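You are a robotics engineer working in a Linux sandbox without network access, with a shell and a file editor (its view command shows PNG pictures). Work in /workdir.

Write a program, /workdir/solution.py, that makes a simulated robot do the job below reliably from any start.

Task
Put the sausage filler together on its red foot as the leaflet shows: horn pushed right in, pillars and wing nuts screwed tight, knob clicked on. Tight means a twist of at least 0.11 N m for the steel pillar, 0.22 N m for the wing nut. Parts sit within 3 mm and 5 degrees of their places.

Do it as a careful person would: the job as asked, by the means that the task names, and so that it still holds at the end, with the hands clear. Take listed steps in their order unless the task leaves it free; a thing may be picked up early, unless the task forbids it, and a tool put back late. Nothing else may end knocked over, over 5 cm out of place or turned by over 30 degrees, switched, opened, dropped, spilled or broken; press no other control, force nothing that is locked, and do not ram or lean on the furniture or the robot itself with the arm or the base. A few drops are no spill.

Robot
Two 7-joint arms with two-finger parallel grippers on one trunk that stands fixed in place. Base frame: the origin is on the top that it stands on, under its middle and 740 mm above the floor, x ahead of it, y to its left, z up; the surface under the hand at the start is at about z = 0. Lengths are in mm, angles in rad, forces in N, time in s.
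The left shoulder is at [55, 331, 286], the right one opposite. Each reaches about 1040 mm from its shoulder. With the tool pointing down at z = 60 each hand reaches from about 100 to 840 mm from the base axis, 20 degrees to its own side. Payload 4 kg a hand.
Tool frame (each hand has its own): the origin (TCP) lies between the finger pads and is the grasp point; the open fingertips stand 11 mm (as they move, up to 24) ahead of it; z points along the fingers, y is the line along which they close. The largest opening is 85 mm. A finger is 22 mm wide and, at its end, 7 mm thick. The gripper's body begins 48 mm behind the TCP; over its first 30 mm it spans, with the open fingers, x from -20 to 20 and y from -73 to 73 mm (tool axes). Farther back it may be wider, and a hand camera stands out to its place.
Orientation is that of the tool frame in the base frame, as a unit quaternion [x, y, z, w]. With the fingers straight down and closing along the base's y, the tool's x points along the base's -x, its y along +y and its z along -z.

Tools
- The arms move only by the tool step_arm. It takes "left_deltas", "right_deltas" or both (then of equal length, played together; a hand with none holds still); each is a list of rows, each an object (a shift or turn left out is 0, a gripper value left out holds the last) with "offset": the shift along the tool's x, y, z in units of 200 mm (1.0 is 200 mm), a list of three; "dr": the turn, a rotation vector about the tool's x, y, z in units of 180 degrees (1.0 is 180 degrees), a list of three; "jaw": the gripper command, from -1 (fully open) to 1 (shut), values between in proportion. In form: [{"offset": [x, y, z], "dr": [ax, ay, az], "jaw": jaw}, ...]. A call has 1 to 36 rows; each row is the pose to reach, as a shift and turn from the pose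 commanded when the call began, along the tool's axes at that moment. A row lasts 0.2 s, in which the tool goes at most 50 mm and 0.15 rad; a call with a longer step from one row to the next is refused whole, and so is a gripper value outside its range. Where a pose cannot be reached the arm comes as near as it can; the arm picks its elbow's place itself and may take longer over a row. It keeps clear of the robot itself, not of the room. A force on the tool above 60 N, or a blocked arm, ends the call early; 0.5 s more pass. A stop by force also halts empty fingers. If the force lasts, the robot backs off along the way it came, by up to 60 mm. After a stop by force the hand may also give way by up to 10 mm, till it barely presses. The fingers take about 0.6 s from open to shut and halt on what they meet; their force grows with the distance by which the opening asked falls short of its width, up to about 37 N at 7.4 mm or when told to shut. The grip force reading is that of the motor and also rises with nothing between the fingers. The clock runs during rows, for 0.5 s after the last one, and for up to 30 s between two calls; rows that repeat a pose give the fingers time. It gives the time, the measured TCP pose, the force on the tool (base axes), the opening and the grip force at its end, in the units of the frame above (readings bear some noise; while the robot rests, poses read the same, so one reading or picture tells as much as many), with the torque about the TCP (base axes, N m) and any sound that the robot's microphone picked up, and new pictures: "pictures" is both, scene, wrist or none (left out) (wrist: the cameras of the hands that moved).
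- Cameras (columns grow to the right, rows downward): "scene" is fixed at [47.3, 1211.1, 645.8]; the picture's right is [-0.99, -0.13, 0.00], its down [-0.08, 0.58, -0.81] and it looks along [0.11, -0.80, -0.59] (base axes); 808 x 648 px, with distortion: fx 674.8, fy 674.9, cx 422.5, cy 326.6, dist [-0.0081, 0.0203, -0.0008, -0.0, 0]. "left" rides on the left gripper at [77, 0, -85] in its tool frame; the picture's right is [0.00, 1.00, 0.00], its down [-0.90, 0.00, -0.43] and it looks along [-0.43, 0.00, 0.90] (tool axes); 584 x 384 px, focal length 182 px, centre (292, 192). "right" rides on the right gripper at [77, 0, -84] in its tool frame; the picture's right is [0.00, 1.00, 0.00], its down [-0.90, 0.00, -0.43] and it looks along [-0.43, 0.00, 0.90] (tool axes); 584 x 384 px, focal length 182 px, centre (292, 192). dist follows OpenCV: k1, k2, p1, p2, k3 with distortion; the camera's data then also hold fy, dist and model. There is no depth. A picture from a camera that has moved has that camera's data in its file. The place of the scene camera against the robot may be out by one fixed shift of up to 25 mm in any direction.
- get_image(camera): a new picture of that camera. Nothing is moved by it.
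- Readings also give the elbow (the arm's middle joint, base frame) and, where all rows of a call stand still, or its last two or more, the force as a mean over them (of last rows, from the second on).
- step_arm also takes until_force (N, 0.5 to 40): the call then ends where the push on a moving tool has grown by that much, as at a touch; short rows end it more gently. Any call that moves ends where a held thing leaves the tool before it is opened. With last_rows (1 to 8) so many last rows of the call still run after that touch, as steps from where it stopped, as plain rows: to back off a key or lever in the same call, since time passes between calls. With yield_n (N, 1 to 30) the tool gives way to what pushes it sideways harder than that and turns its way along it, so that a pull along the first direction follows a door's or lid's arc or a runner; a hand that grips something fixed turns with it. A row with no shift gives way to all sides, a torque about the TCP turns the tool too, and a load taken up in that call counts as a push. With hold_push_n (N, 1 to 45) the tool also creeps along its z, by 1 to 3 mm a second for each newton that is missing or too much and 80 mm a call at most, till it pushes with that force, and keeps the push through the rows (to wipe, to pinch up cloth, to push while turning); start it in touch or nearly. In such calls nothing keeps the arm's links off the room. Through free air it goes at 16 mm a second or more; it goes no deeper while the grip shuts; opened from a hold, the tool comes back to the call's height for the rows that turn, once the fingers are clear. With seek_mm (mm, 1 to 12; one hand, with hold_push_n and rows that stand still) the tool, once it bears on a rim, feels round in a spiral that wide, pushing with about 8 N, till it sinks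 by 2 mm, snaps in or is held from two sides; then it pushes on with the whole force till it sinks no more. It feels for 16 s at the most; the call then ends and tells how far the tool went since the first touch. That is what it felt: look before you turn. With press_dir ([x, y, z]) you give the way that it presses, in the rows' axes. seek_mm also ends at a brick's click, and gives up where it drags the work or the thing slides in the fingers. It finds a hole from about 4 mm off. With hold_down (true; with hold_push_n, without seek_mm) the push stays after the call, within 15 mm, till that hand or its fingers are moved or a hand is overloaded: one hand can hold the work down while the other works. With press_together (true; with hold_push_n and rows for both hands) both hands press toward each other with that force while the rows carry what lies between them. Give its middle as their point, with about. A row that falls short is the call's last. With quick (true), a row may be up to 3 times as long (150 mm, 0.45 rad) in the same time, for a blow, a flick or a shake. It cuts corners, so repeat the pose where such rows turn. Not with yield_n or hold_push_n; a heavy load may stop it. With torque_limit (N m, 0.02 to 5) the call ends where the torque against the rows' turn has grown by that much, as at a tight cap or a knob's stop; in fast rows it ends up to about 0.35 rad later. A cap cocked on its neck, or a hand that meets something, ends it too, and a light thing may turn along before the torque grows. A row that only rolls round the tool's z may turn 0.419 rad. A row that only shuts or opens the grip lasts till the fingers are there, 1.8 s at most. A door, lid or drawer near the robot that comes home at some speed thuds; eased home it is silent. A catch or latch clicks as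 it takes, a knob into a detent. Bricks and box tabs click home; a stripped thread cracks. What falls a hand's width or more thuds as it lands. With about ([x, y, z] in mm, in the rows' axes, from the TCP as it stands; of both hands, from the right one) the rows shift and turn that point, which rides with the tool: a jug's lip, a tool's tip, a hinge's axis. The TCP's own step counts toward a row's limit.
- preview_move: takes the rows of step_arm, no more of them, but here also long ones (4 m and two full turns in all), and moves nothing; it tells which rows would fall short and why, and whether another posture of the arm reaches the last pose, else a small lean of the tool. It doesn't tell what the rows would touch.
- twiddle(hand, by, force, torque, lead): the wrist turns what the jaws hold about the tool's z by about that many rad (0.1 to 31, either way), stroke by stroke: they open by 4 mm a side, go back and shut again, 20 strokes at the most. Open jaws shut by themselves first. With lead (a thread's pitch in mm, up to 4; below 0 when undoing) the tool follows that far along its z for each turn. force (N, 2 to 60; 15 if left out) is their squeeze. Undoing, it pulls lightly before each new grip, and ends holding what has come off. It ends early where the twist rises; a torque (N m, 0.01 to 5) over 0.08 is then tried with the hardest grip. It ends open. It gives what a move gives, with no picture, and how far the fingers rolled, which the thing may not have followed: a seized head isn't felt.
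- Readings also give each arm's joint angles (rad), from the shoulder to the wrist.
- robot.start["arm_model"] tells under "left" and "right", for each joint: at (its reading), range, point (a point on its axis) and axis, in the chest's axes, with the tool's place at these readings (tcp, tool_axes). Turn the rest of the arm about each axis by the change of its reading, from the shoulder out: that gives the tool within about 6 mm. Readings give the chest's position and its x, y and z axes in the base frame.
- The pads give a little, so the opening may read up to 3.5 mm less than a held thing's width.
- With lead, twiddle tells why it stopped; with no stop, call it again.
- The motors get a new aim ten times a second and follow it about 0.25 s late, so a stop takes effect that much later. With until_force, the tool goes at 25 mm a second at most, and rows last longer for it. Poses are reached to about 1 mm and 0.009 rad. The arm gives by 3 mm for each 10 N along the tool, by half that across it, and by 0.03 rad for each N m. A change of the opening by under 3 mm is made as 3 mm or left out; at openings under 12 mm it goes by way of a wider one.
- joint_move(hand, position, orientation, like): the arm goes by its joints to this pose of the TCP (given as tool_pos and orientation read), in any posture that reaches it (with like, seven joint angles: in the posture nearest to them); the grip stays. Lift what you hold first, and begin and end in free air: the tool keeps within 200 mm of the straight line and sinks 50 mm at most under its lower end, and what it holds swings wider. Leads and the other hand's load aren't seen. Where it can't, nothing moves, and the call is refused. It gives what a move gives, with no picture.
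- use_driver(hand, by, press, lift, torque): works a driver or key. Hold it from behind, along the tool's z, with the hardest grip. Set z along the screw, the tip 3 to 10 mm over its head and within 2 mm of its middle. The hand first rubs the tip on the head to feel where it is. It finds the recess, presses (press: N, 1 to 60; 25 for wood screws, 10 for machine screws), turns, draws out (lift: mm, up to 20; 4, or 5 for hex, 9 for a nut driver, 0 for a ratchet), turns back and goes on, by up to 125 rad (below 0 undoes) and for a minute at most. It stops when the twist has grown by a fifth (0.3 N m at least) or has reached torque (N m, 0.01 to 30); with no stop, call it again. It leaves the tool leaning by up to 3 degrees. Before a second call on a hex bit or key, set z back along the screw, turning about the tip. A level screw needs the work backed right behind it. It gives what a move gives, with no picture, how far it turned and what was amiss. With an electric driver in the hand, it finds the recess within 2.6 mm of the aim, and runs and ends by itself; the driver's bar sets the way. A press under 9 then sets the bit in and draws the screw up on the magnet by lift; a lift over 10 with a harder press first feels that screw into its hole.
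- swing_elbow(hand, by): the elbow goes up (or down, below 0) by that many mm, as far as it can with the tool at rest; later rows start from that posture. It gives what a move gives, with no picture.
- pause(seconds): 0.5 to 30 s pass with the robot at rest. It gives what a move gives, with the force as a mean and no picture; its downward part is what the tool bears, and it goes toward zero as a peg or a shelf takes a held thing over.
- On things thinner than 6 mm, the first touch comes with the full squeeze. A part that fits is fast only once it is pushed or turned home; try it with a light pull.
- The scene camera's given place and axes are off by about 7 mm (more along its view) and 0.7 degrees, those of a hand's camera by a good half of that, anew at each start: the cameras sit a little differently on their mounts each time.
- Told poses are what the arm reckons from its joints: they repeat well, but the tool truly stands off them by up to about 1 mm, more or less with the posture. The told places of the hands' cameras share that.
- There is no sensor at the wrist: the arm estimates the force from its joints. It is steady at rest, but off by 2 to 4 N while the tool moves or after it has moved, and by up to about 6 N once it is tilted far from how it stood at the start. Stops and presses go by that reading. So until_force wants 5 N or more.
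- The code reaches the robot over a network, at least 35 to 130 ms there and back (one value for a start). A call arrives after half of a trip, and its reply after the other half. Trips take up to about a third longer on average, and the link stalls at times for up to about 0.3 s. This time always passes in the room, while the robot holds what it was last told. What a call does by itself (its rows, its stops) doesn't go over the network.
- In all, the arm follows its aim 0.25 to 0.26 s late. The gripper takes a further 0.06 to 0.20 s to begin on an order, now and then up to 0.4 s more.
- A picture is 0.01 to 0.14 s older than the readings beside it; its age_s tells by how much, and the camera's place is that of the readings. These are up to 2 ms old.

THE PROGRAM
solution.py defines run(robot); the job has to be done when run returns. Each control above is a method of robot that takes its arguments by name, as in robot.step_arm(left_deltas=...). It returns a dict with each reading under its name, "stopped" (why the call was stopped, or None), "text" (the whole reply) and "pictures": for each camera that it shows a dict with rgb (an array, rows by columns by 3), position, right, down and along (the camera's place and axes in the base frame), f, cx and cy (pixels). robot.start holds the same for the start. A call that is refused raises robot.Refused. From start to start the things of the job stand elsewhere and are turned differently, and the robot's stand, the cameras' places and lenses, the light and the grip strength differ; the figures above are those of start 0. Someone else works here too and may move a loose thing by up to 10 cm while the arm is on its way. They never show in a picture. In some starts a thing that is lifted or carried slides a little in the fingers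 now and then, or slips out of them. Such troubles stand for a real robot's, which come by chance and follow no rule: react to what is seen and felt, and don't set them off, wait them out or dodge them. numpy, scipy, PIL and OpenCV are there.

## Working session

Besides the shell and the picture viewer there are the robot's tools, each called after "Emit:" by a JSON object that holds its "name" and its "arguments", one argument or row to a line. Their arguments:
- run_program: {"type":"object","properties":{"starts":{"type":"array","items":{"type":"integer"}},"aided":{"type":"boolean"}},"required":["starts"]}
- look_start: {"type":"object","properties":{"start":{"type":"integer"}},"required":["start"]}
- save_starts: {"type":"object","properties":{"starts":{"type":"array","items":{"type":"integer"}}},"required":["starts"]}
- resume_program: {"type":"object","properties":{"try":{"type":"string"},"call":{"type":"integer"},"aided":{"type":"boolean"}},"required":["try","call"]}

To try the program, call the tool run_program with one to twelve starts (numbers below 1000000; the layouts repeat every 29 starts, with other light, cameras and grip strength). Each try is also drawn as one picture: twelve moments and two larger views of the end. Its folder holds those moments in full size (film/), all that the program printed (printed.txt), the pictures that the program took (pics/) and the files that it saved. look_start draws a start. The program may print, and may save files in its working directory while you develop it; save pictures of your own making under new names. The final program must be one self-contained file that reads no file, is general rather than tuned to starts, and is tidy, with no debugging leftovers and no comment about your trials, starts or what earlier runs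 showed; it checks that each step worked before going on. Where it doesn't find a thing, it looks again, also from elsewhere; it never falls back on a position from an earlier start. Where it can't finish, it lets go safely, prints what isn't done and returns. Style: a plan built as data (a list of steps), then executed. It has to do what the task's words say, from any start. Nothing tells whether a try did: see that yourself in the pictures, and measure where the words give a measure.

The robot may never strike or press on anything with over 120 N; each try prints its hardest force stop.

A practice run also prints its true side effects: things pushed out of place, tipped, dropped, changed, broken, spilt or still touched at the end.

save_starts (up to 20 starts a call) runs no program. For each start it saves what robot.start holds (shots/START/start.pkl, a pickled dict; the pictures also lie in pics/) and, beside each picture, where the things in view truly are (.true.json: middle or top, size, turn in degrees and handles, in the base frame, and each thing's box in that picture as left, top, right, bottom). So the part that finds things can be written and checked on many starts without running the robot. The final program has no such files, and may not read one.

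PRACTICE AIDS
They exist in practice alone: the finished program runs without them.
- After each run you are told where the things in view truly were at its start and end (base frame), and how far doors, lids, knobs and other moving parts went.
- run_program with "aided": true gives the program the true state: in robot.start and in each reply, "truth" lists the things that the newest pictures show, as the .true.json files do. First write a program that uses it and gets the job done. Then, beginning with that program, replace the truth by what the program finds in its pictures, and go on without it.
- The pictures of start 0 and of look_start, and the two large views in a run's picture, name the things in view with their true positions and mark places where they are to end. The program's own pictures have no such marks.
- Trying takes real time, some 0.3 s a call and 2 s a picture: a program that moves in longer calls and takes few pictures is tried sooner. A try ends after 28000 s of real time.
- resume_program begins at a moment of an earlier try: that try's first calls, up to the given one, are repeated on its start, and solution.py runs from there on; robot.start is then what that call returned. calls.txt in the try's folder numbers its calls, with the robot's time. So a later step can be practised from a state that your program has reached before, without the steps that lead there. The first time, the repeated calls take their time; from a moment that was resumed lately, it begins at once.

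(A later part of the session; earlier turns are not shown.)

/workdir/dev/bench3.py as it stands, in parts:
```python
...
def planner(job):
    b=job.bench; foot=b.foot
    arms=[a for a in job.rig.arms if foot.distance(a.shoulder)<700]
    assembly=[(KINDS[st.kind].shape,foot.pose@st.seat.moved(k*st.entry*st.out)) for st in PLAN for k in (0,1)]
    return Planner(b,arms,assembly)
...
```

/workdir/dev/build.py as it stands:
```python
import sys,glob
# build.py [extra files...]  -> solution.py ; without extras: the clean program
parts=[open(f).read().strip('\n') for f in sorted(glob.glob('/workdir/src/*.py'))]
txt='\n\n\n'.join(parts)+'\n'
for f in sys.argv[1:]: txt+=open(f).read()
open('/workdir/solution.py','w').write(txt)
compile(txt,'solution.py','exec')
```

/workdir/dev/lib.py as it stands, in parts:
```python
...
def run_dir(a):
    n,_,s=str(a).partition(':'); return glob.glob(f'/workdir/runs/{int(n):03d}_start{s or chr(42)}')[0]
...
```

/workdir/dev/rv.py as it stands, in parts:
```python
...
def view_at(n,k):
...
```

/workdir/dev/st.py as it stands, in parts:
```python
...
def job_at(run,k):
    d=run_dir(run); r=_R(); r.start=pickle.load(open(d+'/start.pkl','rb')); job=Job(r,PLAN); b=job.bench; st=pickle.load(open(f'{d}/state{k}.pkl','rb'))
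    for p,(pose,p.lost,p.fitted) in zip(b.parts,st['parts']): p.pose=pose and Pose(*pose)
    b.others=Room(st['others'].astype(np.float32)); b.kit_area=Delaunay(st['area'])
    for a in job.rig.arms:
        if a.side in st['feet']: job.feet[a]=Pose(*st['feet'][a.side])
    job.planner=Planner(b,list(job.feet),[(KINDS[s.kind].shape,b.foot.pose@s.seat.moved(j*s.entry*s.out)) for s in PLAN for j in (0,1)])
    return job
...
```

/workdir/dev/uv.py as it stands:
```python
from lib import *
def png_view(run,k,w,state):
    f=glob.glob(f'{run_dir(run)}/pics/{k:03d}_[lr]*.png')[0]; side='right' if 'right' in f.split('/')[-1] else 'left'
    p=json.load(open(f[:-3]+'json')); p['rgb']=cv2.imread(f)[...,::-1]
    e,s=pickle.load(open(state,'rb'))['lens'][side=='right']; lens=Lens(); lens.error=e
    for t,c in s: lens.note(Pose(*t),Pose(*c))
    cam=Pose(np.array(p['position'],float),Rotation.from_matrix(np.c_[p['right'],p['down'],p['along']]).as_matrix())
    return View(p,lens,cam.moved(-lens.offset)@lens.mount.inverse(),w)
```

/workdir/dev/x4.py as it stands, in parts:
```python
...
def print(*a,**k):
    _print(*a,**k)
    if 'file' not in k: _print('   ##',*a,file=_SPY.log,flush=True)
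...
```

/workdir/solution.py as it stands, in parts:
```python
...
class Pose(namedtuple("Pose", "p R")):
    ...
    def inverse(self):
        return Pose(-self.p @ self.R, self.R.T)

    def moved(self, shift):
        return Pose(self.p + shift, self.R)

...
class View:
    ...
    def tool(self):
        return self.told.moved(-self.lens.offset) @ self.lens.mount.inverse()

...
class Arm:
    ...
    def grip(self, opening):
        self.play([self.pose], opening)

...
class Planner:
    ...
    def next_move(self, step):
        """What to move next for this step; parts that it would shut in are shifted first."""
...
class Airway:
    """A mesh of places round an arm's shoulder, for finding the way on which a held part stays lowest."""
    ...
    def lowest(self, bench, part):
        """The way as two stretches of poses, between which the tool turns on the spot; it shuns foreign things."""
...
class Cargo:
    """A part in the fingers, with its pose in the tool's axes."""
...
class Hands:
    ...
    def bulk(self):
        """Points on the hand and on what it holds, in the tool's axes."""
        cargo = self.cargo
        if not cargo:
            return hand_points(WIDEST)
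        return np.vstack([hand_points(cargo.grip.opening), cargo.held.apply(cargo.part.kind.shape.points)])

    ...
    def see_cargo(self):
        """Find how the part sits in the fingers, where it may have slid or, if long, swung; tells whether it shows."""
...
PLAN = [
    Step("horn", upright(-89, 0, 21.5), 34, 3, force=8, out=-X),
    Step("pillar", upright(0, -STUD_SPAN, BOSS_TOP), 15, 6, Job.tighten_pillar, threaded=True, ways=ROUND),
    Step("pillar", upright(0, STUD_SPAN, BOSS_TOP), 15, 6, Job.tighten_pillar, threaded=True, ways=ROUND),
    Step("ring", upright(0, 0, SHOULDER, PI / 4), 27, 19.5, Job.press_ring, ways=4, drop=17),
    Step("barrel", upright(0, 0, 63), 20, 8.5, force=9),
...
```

View /workdir/dev/out/a.png

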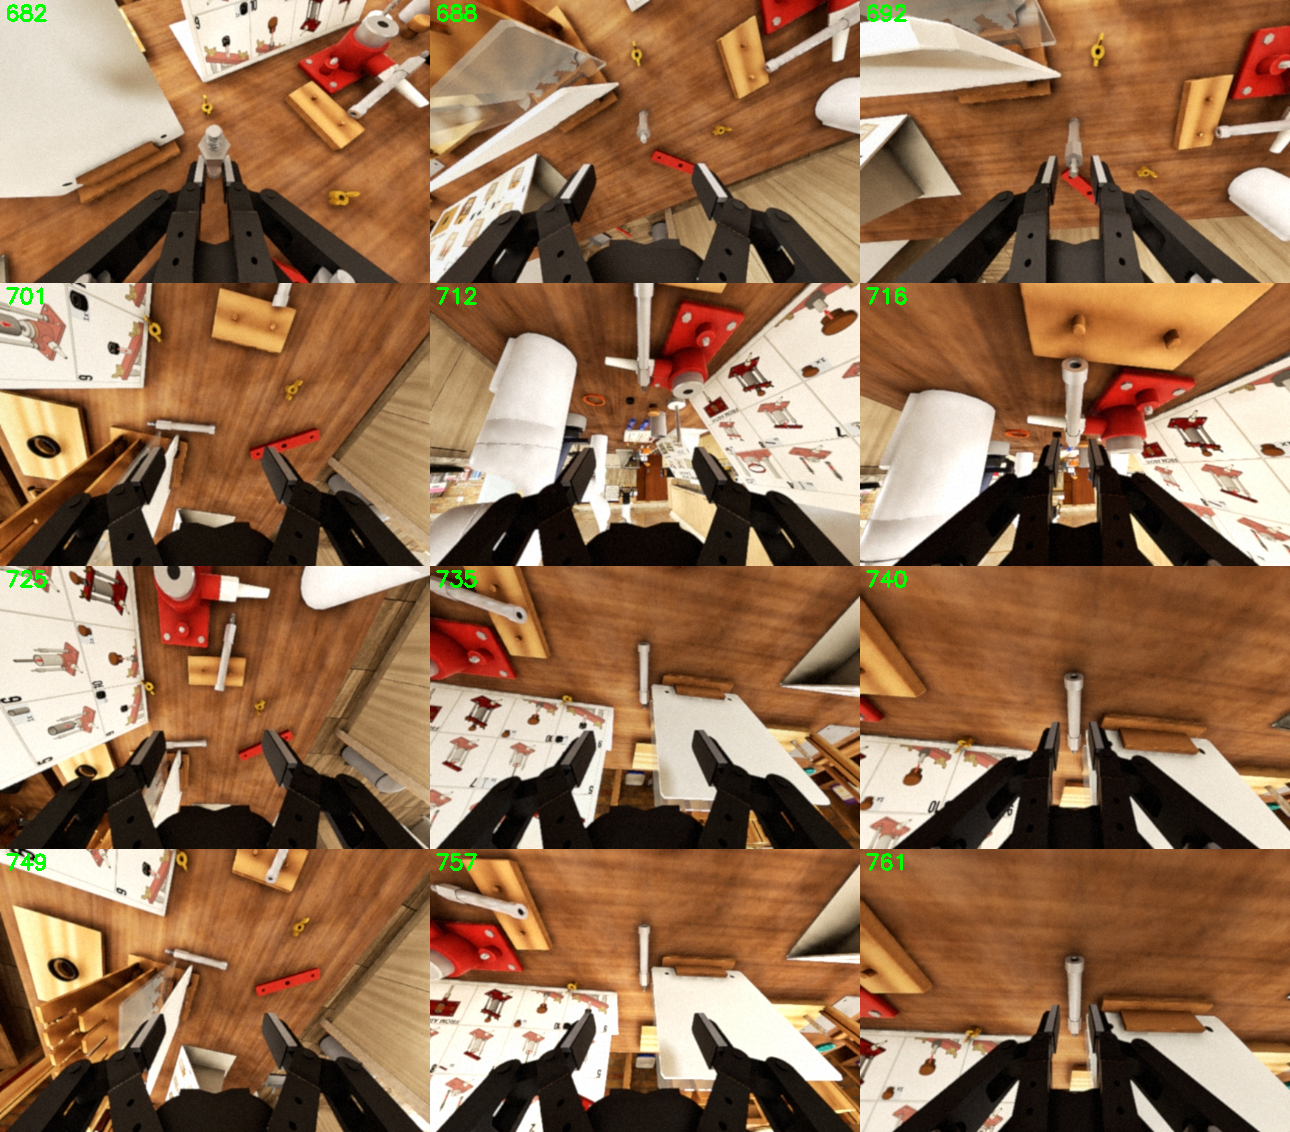

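```bash
cd /workdir/dev; cat > t3.py <<'E'
from uv import *
from rv import view_at
from st import job_at
S=run_dir('071:300')+'/state1.pkl'
job=job_at('071:300',1); m=job.planner.next_move(PLAN[1]); job.arm=m.arm; print(m.start.p,m.fits)
for name,v in (('bad',png_view('070:300',200,16.7,S)),('good',view_at('071:300',161)[0])):
    job.cargo=Cargo(m.part,m.grip,m.grip.tool.inverse()); job.arm.look=lambda: v
    print(name,job.see_cargo(),np.degrees(np.arccos(-job.cargo.held.R[2,2])).round(1))
job.cargo=Cargo(m.part,m.grip,m.grip.tool.inverse())
a,b=Airway(job.arm,job.bulk(),m.start@m.grip.tool,m.end.moved(15*Z)@m.grip.tool).lowest(job.bench,m.part); print([tuple(p.p.round().tolist()) for p in a])
E
python3 t3.py; cd ..; python3 dev/build.py; awk 'length>120' solution.py; cp solution.py keep/clean_072.py; tail -5 solution.py
```

```text
[256.21 525.62  16.  ] True
bad False 0.0
good True 0.2
[(256.0, 526.0, 149.0), (256.0, 526.0, 149.0), (256.0, 526.0, 149.0), (258.0, 504.0, 149.0), (258.0, 504.0, 149.0), (268.0, 492.0, 149.0), (268.0, 492.0, 139.0), (277.0, 479.0, 139.0)]
    except Trouble as trouble:
        print(f"Stopped, as {trouble}. Not done: {', '.join(step.kind for step in left)}.")
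    job.withdraw()
    for doubt in job.doubts:
        print(f"Perhaps not done: {doubt}.")
```

Emit:
{"name": "run_program", "arguments": {
  "starts": [309,312,315],
  "aided": false
}}

```text
start 309: the program ran to its end; ended at 1340 s after 626 calls; force stops 0; side effects: none; picture: runs/072_start309/film.png
truly, at the start (base frame, mm): orange seal ring middle [197.0, -174.0, 4.0], turned -84.0 degrees; steel barrel middle [237.0, -374.0, 45.0], turned -106.0 degrees; white piston middle [177.0, -553.0, 66.0], turned -80.0 degrees; red crossbar middle [91.0, -191.0, 7.0], turned 74.0 degrees; rubber buffer middle [334.0, -337.0, 7.0], turned -27.0 degrees; white filling horn middle [192.0, -46.0, 13.0], turned -64.0 degrees; steel pillar middle [314.0, -90.0, 88.0], turned -83.0 degrees; steel pillar middle [374.0, -83.0, 88.0], turned -83.0 degrees; wing nut middle [228.0, 67.0, 11.0], turned -99.0 degrees; wing nut middle [416.0, 56.0, 11.0], turned 35.0 degrees; wooden push knob middle [353.0, -459.0, 17.0], turned -62.0 degrees; sausage filler leaflet middle [597.0, -155.0, 133.0], turned -84.0 degrees; notched end panel middle [452.0, 225.0, 112.0], turned 90.0 degrees; pillar block middle [344.0, -86.0, 13.0], turned 7.0 degrees; notched end panel middle [412.0, 225.0, 112.0], turned 90.0 degrees; clear front panel middle [372.0, 225.0, 112.0], turned 90.0 degrees
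truly, at the end (base frame, mm): orange seal ring middle [310.0, -230.0, 59.0], turned -40.0 degrees; steel barrel middle [310.0, -230.0, 108.0], turned -30.0 degrees; white piston middle [310.0, -230.0, 141.0], turned 85.0 degrees; red crossbar middle [309.0, -230.0, 161.0], turned -90.0 degrees; rubber buffer middle [310.0, -230.0, 175.0], turned 171.0 degrees; white filling horn middle [220.0, -230.0, 32.0], turned -90.0 degrees; steel pillar middle [310.0, -292.0, 102.0], turned -165.0 degrees; steel pillar middle [310.0, -168.0, 102.0], turned 46.0 degrees; wing nut middle [310.0, -292.0, 178.0], turned -122.0 degrees; wing nut middle [310.0, -168.0, 178.0], turned 57.0 degrees; wooden push knob middle [310.0, -230.0, 210.0], turned -61.0 degrees; blue link middle [235.0, -680.0, 8.0], turned -87.0 degrees; blue link middle [295.0, -677.0, 8.0], turned -89.0 degrees; circuit leaflet middle [569.0, -880.0, 133.0], turned -90.0 degrees; blue link middle [357.0, -680.0, 8.0], turned -94.0 degrees; blue link middle [302.0, -597.0, 8.0], turned -87.0 degrees
horn: done
pillar: done
pillar: done
ring: done
barrel: done
piston: done
crossbar: done
nut: done
nut: done
buffer: done
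knob: done

start 312: the program ran to its end; ended at 1441 s after 653 calls; force stops 0; side effects: none; picture: runs/072_start312/film.png
truly, at the start (base frame, mm): orange seal ring middle [286.0, 235.0, 4.0], turned 115.0 degrees; steel barrel middle [172.0, 346.0, 45.0], turned 12.0 degrees; white piston middle [183.0, 151.0, 66.0], turned -86.0 degrees; red crossbar middle [59.0, 669.0, 7.0], turned 30.0 degrees; rubber buffer middle [451.0, 516.0, 7.0], turned 67.0 degrees; white filling horn middle [326.0, 716.0, 13.0], turned -88.0 degrees; steel pillar middle [301.0, 638.0, 88.0], turned -107.0 degrees; steel pillar middle [358.0, 621.0, 88.0], turned -107.0 degrees; wing nut middle [151.0, 752.0, 11.0], turned 2.0 degrees; wing nut middle [429.0, 800.0, 11.0], turned -148.0 degrees; wooden push knob middle [363.0, 315.0, 17.0], turned -86.0 degrees; blue link middle [357.0, 20.0, 8.0], turned -94.0 degrees; blue link middle [295.0, 23.0, 8.0], turned -89.0 degrees; green resistor block middle [364.0, 104.0, 11.0], turned -87.0 degrees; blue link middle [302.0, 103.0, 8.0], turned -87.0 degrees; sausage filler leaflet middle [603.0, 492.0, 133.0], turned -85.0 degrees
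truly, at the end (base frame, mm): orange seal ring middle [310.0, 471.0, 59.0], turned 131.0 degrees; steel barrel middle [311.0, 470.0, 108.0], turned 132.0 degrees; white piston middle [310.0, 470.0, 141.0], turned 79.0 degrees; red crossbar middle [311.0, 470.0, 161.0], turned 90.0 degrees; rubber buffer middle [310.0, 470.0, 175.0], turned -67.0 degrees; white filling horn middle [221.0, 470.0, 32.0], turned -90.0 degrees; steel pillar middle [310.0, 408.0, 102.0], turned 15.0 degrees; steel pillar middle [310.0, 532.0, 102.0], turned -166.0 degrees; wing nut middle [310.0, 408.0, 178.0], turned -121.0 degrees; wing nut middle [310.0, 532.0, 178.0], turned 57.0 degrees; wooden push knob middle [310.0, 470.0, 210.0], turned 48.0 degrees; white back panel middle [332.0, 925.0, 112.0], turned 90.0 degrees; clear front panel middle [372.0, 925.0, 112.0], turned 90.0 degrees; notched end panel middle [412.0, 925.0, 112.0], turned 90.0 degrees; notched end panel middle [452.0, 925.0, 112.0], turned 90.0 degrees; panel rack middle [390.0, 925.0, 21.0], turned 90.0 degrees
horn: done
pillar: done
pillar: done
ring: the grip on the ring reads 0.0 mm
ring: done
barrel: done
piston: done
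crossbar: done
nut: done
nut: done
buffer: done
knob: done

start 315: the program ran to its end; ended at 1907 s after 866 calls; force stops 0; side effects: none; picture: runs/072_start315/film.png
truly, at the start (base frame, mm): orange seal ring middle [54.0, -183.0, 4.0], turned -85.0 degrees; steel barrel middle [176.0, -123.0, 45.0], turned -35.0 degrees; white piston middle [335.0, -188.0, 66.0], turned 168.0 degrees; red crossbar middle [169.0, 31.0, 7.0], turned -120.0 degrees; rubber buffer middle [144.0, -198.0, 7.0], turned -80.0 degrees; white filling horn middle [349.0, 250.0, 13.0], turned -81.0 degrees; steel pillar middle [335.0, 128.0, 88.0], turned -87.0 degrees; steel pillar middle [395.0, 131.0, 88.0], turned -87.0 degrees; wing nut middle [241.0, 334.0, 11.0], turned 10.0 degrees; wing nut middle [202.0, 180.0, 11.0], turned -97.0 degrees; wooden push knob middle [329.0, -271.0, 17.0], turned 121.0 degrees; sausage filler leaflet middle [581.0, -10.0, 133.0], turned -78.0 degrees; pillar block middle [365.0, 130.0, 13.0], turned 3.0 degrees; green resistor block middle [364.0, -396.0, 11.0], turned -87.0 degrees; blue link middle [302.0, -397.0, 8.0], turned -87.0 degrees; blue link middle [357.0, -480.0, 8.0], turned -94.0 degrees
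truly, at the end (base frame, mm): orange seal ring middle [310.0, -30.0, 59.0], turned 65.0 degrees; steel barrel middle [310.0, -29.0, 108.0], turned -109.0 degrees; white piston middle [310.0, -30.0, 141.0], turned 93.0 degrees; red crossbar middle [310.0, -31.0, 161.0], turned 90.0 degrees; rubber buffer middle [310.0, -30.0, 175.0], turned -177.0 degrees; white filling horn middle [220.0, -30.0, 32.0], turned -91.0 degrees; steel pillar middle [310.0, -92.0, 102.0], turned -134.0 degrees; steel pillar middle [310.0, 32.0, 102.0], turned 0.0 degrees; wing nut middle [310.0, 32.0, 178.0], turned 93.0 degrees; wing nut middle [310.0, -92.0, 178.0], turned -176.0 degrees; wooden push knob middle [310.0, -30.0, 210.0], turned 27.0 degrees; biltong box leaflet middle [201.0, 815.0, 133.0], turned 90.0 degrees; biltong box frame middle [492.0, 695.0, 112.0], turned 90.0 degrees; circuit leaflet middle [569.0, -680.0, 133.0], turned -90.0 degrees
horn: done
pillar: done
pillar: the part slipped out of the fingers
pillar: the left hand was held up at [307.  30. 163.]
pillar: done
ring: done
barrel: done
piston: done
crossbar: done
nut: the nut is not where it was
nut: done
nut: done
buffer: done
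knob: the part slipped out of the fingers
knob: done
```

View /workdir/runs/072_start315/film.png

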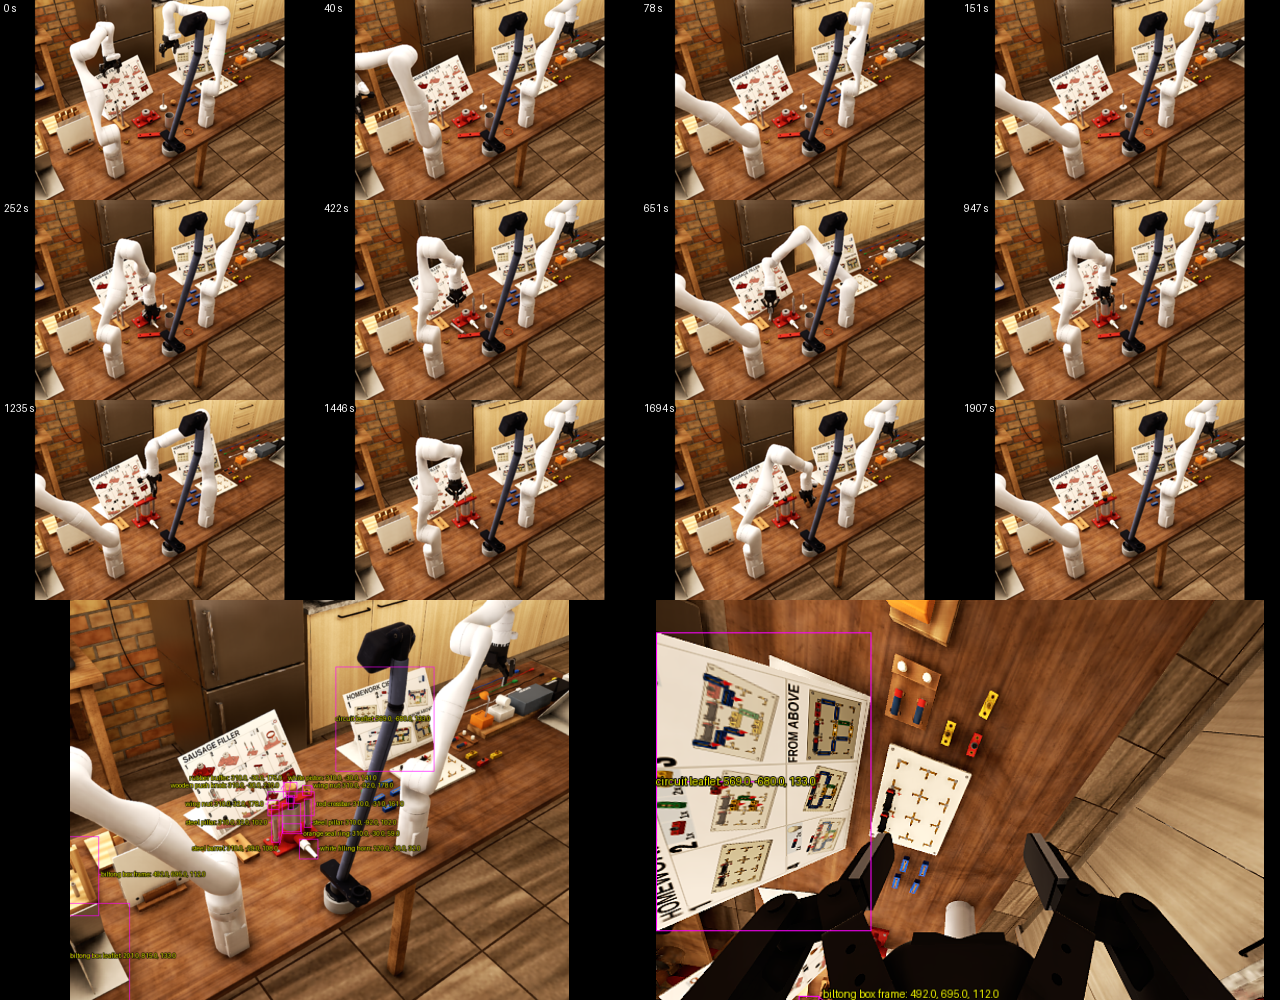

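```bash
cd /workdir; cat > dev/seq.py <<'E'
import sys,glob
n,s=sys.argv[1].split(':'); L=[l.split() for l in open(glob.glob(f'/workdir/runs/{int(n):03d}_start{s}')[0]+'/calls.txt')]
out=[];p=None
for l in L:
    k=l[3][0]
    if k==p: out[-1][1]+=1
    else: out.append([k,1,l[0],l[1]])
    p=k
print('long runs of rows:',[(o[1],o[2],o[3]) for o in out if o[1]>18])
E
for s in 309 312 315; do python3 dev/seq.py 72:$s; done
```

```text
long runs of rows: [(36, '143', '300.6'), (93, '358', '851.7'), (93, '469', '1059.5')]
long runs of rows: [(93, '350', '882.6'), (93, '480', '1134.9'), (23, '589', '1351.8'), (21, '630', '1412.4')]
long runs of rows: [(20, '288', '707.2'), (94, '476', '1174.2'), (94, '611', '1446.0'), (62, '801', '1835.4')]
```

Emit:
{"name": "run_program", "arguments": {
  "starts": [318,321,324],
  "aided": false
}}

```text
start 318: the program ran to its end; ended at 2271 s after 1030 calls; force stops 0; side effects: none; picture: runs/073_start318/film.png
truly, at the start (base frame, mm): orange seal ring middle [160.0, -382.0, 4.0], turned 146.0 degrees; steel barrel middle [181.0, 16.0, 45.0], turned -132.0 degrees; white piston middle [110.0, -173.0, 66.0], turned -48.0 degrees; red crossbar middle [113.0, 176.0, 7.0], turned 12.0 degrees; rubber buffer middle [316.0, -232.0, 7.0], turned -101.0 degrees; white filling horn middle [330.0, 246.0, 13.0], turned -68.0 degrees; steel pillar middle [308.0, 131.0, 88.0], turned -119.0 degrees; steel pillar middle [360.0, 102.0, 88.0], turned -119.0 degrees; wing nut middle [130.0, 245.0, 11.0], turned -78.0 degrees; wing nut middle [258.0, 313.0, 11.0], turned 156.0 degrees; wooden push knob middle [292.0, -290.0, 17.0], turned -81.0 degrees; sausage filler leaflet middle [563.0, 32.0, 133.0],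 turned -99.0 degrees; blue link middle [357.0, -480.0, 8.0], turned -94.0 degrees; green resistor block middle [364.0, -396.0, 11.0], turned -87.0 degrees; circuit leaflet middle [569.0, -680.0, 133.0], turned -90.0 degrees; blue link middle [295.0, -477.0, 8.0], turned -89.0 degrees
truly, at the end (base frame, mm): orange seal ring middle [309.0, -30.0, 59.0], turned -65.0 degrees; steel barrel middle [310.0, -30.0, 108.0], turned 153.0 degrees; white piston middle [310.0, -31.0, 141.0], turned -138.0 degrees; red crossbar middle [310.0, -31.0, 161.0], turned -90.0 degrees; rubber buffer middle [313.0, -29.0, 208.0], turned 28.0 degrees; white filling horn middle [220.0, -30.0, 32.0], turned -90.0 degrees; steel pillar middle [310.0, -92.0, 102.0], turned -135.0 degrees; steel pillar middle [310.0, 32.0, 102.0], turned 0.0 degrees; wing nut middle [310.0, 32.0, 178.0], turned 89.0 degrees; wing nut middle [310.0, -92.0, 178.0], turned -134.0 degrees; wooden push knob middle [292.0, -290.0, 17.0], turned -81.0 degrees; biltong box leaflet middle [201.0, 815.0, 133.0], turned 90.0 degrees; biltong box frame middle [492.0, 695.0, 112.0], turned 90.0 degrees; circuit leaflet middle [569.0, -680.0, 133.0], turned -90.0 degrees
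horn: done
pillar: done
pillar: done
ring: done
barrel: done
piston: done
crossbar: done
nut: done
nut: done
buffer: the part slipped out of the fingers
buffer: the fingers are empty
buffer: the buffer is not where it was
buffer: there is no room to move the buffer
buffer: there is no room to move the buffer
buffer: there is no room to move the buffer
buffer: there is no room to move the buffer
buffer: there is no room to move the buffer
buffer: there is no room to move the buffer
buffer: there is no room to move the buffer
buffer: there is no room to move the buffer
buffer: there is no room to move the buffer
Stopped, as the buffer could not be fitted. Not done: buffer, knob.

start 321: the program ran to its end; ended at 1792 s after 843 calls; force stops 0; side effects: none; picture: runs/073_start321/film.png
truly, at the start (base frame, mm): orange seal ring middle [301.0, -291.0, 4.0], turned 140.0 degrees; steel barrel middle [162.0, -394.0, 45.0], turned -155.0 degrees; white piston middle [391.0, -197.0, 66.0], turned 45.0 degrees; red crossbar middle [86.0, 117.0, 7.0], turned 172.0 degrees; rubber buffer middle [189.0, -151.0, 7.0], turned 143.0 degrees; white filling horn middle [375.0, 28.0, 13.0], turned -78.0 degrees; steel pillar middle [198.0, -9.0, 88.0], turned -51.0 degrees; steel pillar middle [245.0, 29.0, 88.0], turned -51.0 degrees; wing nut middle [223.0, 109.0, 11.0], turned -56.0 degrees; wing nut middle [402.0, 147.0, 11.0], turned -139.0 degrees; wooden push knob middle [540.0, -329.0, 17.0], turned 80.0 degrees; green resistor block middle [364.0, -496.0, 11.0], turned -87.0 degrees; sausage filler leaflet middle [583.0, -43.0, 133.0], turned -79.0 degrees; blue link middle [302.0, -497.0, 8.0], turned -87.0 degrees; blue link middle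 [357.0, -580.0, 8.0], turned -94.0 degrees; blue link middle [295.0, -577.0, 8.0], turned -89.0 degrees
truly, at the end (base frame, mm): orange seal ring middle [271.0, -215.0, 12.0], turned -163.0 degrees; steel barrel middle [310.0, -130.0, 100.0], turned -20.0 degrees; white piston middle [309.0, -129.0, 141.0], turned -91.0 degrees; red crossbar middle [309.0, -130.0, 161.0], turned 90.0 degrees; rubber buffer middle [309.0, -130.0, 175.0], turned -55.0 degrees; white filling horn middle [220.0, -130.0, 32.0], turned -90.0 degrees; steel pillar middle [310.0, -68.0, 102.0], turned 45.0 degrees; steel pillar middle [310.0, -192.0, 102.0], turned 46.0 degrees; wing nut middle [310.0, -192.0, 178.0], turned 56.0 degrees; wing nut middle [310.0, -68.0, 178.0], turned 88.0 degrees; biltong box leaflet middle [202.0, 715.0, 133.0], turned 90.0 degrees; circuit leaflet middle [568.0, -780.0, 133.0], turned -90.0 degrees
horn: done
pillar: done
pillar: done
ring: done
barrel: done
piston: done
crossbar: done
nut: the nut is not where it was
nut: done
nut: the part slipped out of the fingers
nut: the part slipped out of the fingers
nut: done
buffer: done
knob: done
Perhaps not done: the ring is not to be felt on the spigot.
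Perhaps not done: the barrel does not show in its place.

start 324: the program ran to its end; ended at 1545 s after 716 calls; force stops 0; side effects: none; picture: runs/073_start324/film.png
truly, at the start (base frame, mm): orange seal ring middle [163.0, -337.0, 4.0], turned 77.0 degrees; steel barrel middle [352.0, -378.0, 45.0], turned 4.0 degrees; white piston middle [195.0, -426.0, 66.0], turned -49.0 degrees; red crossbar middle [93.0, -118.0, 7.0], turned 143.0 degrees; rubber buffer middle [179.0, -552.0, 7.0], turned -41.0 degrees; white filling horn middle [269.0, 0.0, 13.0], turned -88.0 degrees; steel pillar middle [296.0, -67.0, 88.0], turned -88.0 degrees; steel pillar middle [356.0, -65.0, 88.0], turned -88.0 degrees; wing nut middle [207.0, 94.0, 11.0], turned -106.0 degrees; wing nut middle [351.0, 51.0, 11.0], turned -9.0 degrees; wooden push knob middle [447.0, -522.0, 17.0], turned 50.0 degrees; green resistor block middle [364.0, -596.0, 11.0], turned -87.0 degrees; blue link middle [357.0, -680.0, 8.0], turned -94.0 degrees; blue link middle [302.0, -597.0, 8.0], turned -87.0 degrees; blue link middle [295.0, -677.0, 8.0], turned -89.0 degrees; blue link middle [240.0, -595.0, 8.0], turned -94.0 degrees
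truly, at the end (base frame, mm): orange seal ring middle [309.0, -231.0, 59.0], turned -2.0 degrees; steel barrel middle [310.0, -230.0, 108.0], turned 64.0 degrees; white piston middle [309.0, -230.0, 141.0], turned 85.0 degrees; red crossbar middle [310.0, -231.0, 161.0], turned -90.0 degrees; rubber buffer middle [310.0, -230.0, 175.0], turned 124.0 degrees; white filling horn middle [220.0, -230.0, 32.0], turned -90.0 degrees; steel pillar middle [310.0, -292.0, 102.0], turned -165.0 degrees; steel pillar middle [310.0, -168.0, 102.0], turned 45.0 degrees; wing nut middle [310.0, -292.0, 178.0], turned -130.0 degrees; wing nut middle [310.0, -168.0, 178.0], turned 49.0 degrees; wooden push knob middle [309.0, -230.0, 210.0], turned -38.0 degrees; blue link middle [235.0, -680.0, 8.0], turned -87.0 degrees; blue link middle [295.0, -677.0, 8.0], turned -89.0 degrees; circuit leaflet middle [568.0, -880.0, 133.0], turned -90.0 degrees; blue link middle [357.0, -680.0, 8.0], turned -94.0 degrees; blue link middle [302.0, -597.0, 8.0], turned -87.0 degrees
horn: done
pillar: done
pillar: done
ring: the left arm does not reach [ 189. -344.  192.]
ring: done
barrel: done
piston: done
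crossbar: done
nut: done
nut: done
buffer: done
knob: done
```

```bash
cd /workdir && ls runs/073_start318 runs/073_start321 && cat runs/073_start318/printed.txt && echo ------- && cat runs/073_start321/printed.txt && wc -l src/*.py solution.py
```

```text
runs/073_start318:
calls.txt
film
film.png
pics
printed.txt
solution.py

runs/073_start321:
calls.txt
film
film.png
pics
printed.txt
solution.py
horn: done
pillar: done
pillar: done
ring: done
barrel: done
piston: done
crossbar: done
nut: done
nut: done
buffer: the part slipped out of the fingers
buffer: the fingers are empty
buffer: the buffer is not where it was
buffer: there is no room to move the buffer
buffer: there is no room to move the buffer
buffer: there is no room to move the buffer
buffer: there is no room to move the buffer
buffer: there is no room to move the buffer
buffer: there is no room to move the buffer
buffer: there is no room to move the buffer
buffer: there is no room to move the buffer
buffer: there is no room to move the buffer
Stopped, as the buffer could not be fitted. Not done: buffer, knob.
-------
horn: done
pillar: done
pillar: done
ring: done
barrel: done
piston: done
crossbar: done
nut: the nut is not where it was
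nut: done
nut: the part slipped out of the fingers
nut: the part slipped out of the fingers
nut: done
buffer: done
knob: done
Perhaps not done: the ring is not to be felt on the spigot.
Perhaps not done: the barrel does not show in its place.
    19 src/00_head.py
   187 src/10_geometry.py
   135 src/20_parts.py
    38 src/25_hand.py
   165 src/30_vision.py
   115 src/35_search.py
   178 src/40_arm.py
    44 src/50_room.py
   129 src/55_bench.py
   189 src/60_moves.py
    73 src/65_airway.py
   487 src/70_job.py
    41 src/90_plan.py
  1824 solution.py
  3624 total
```

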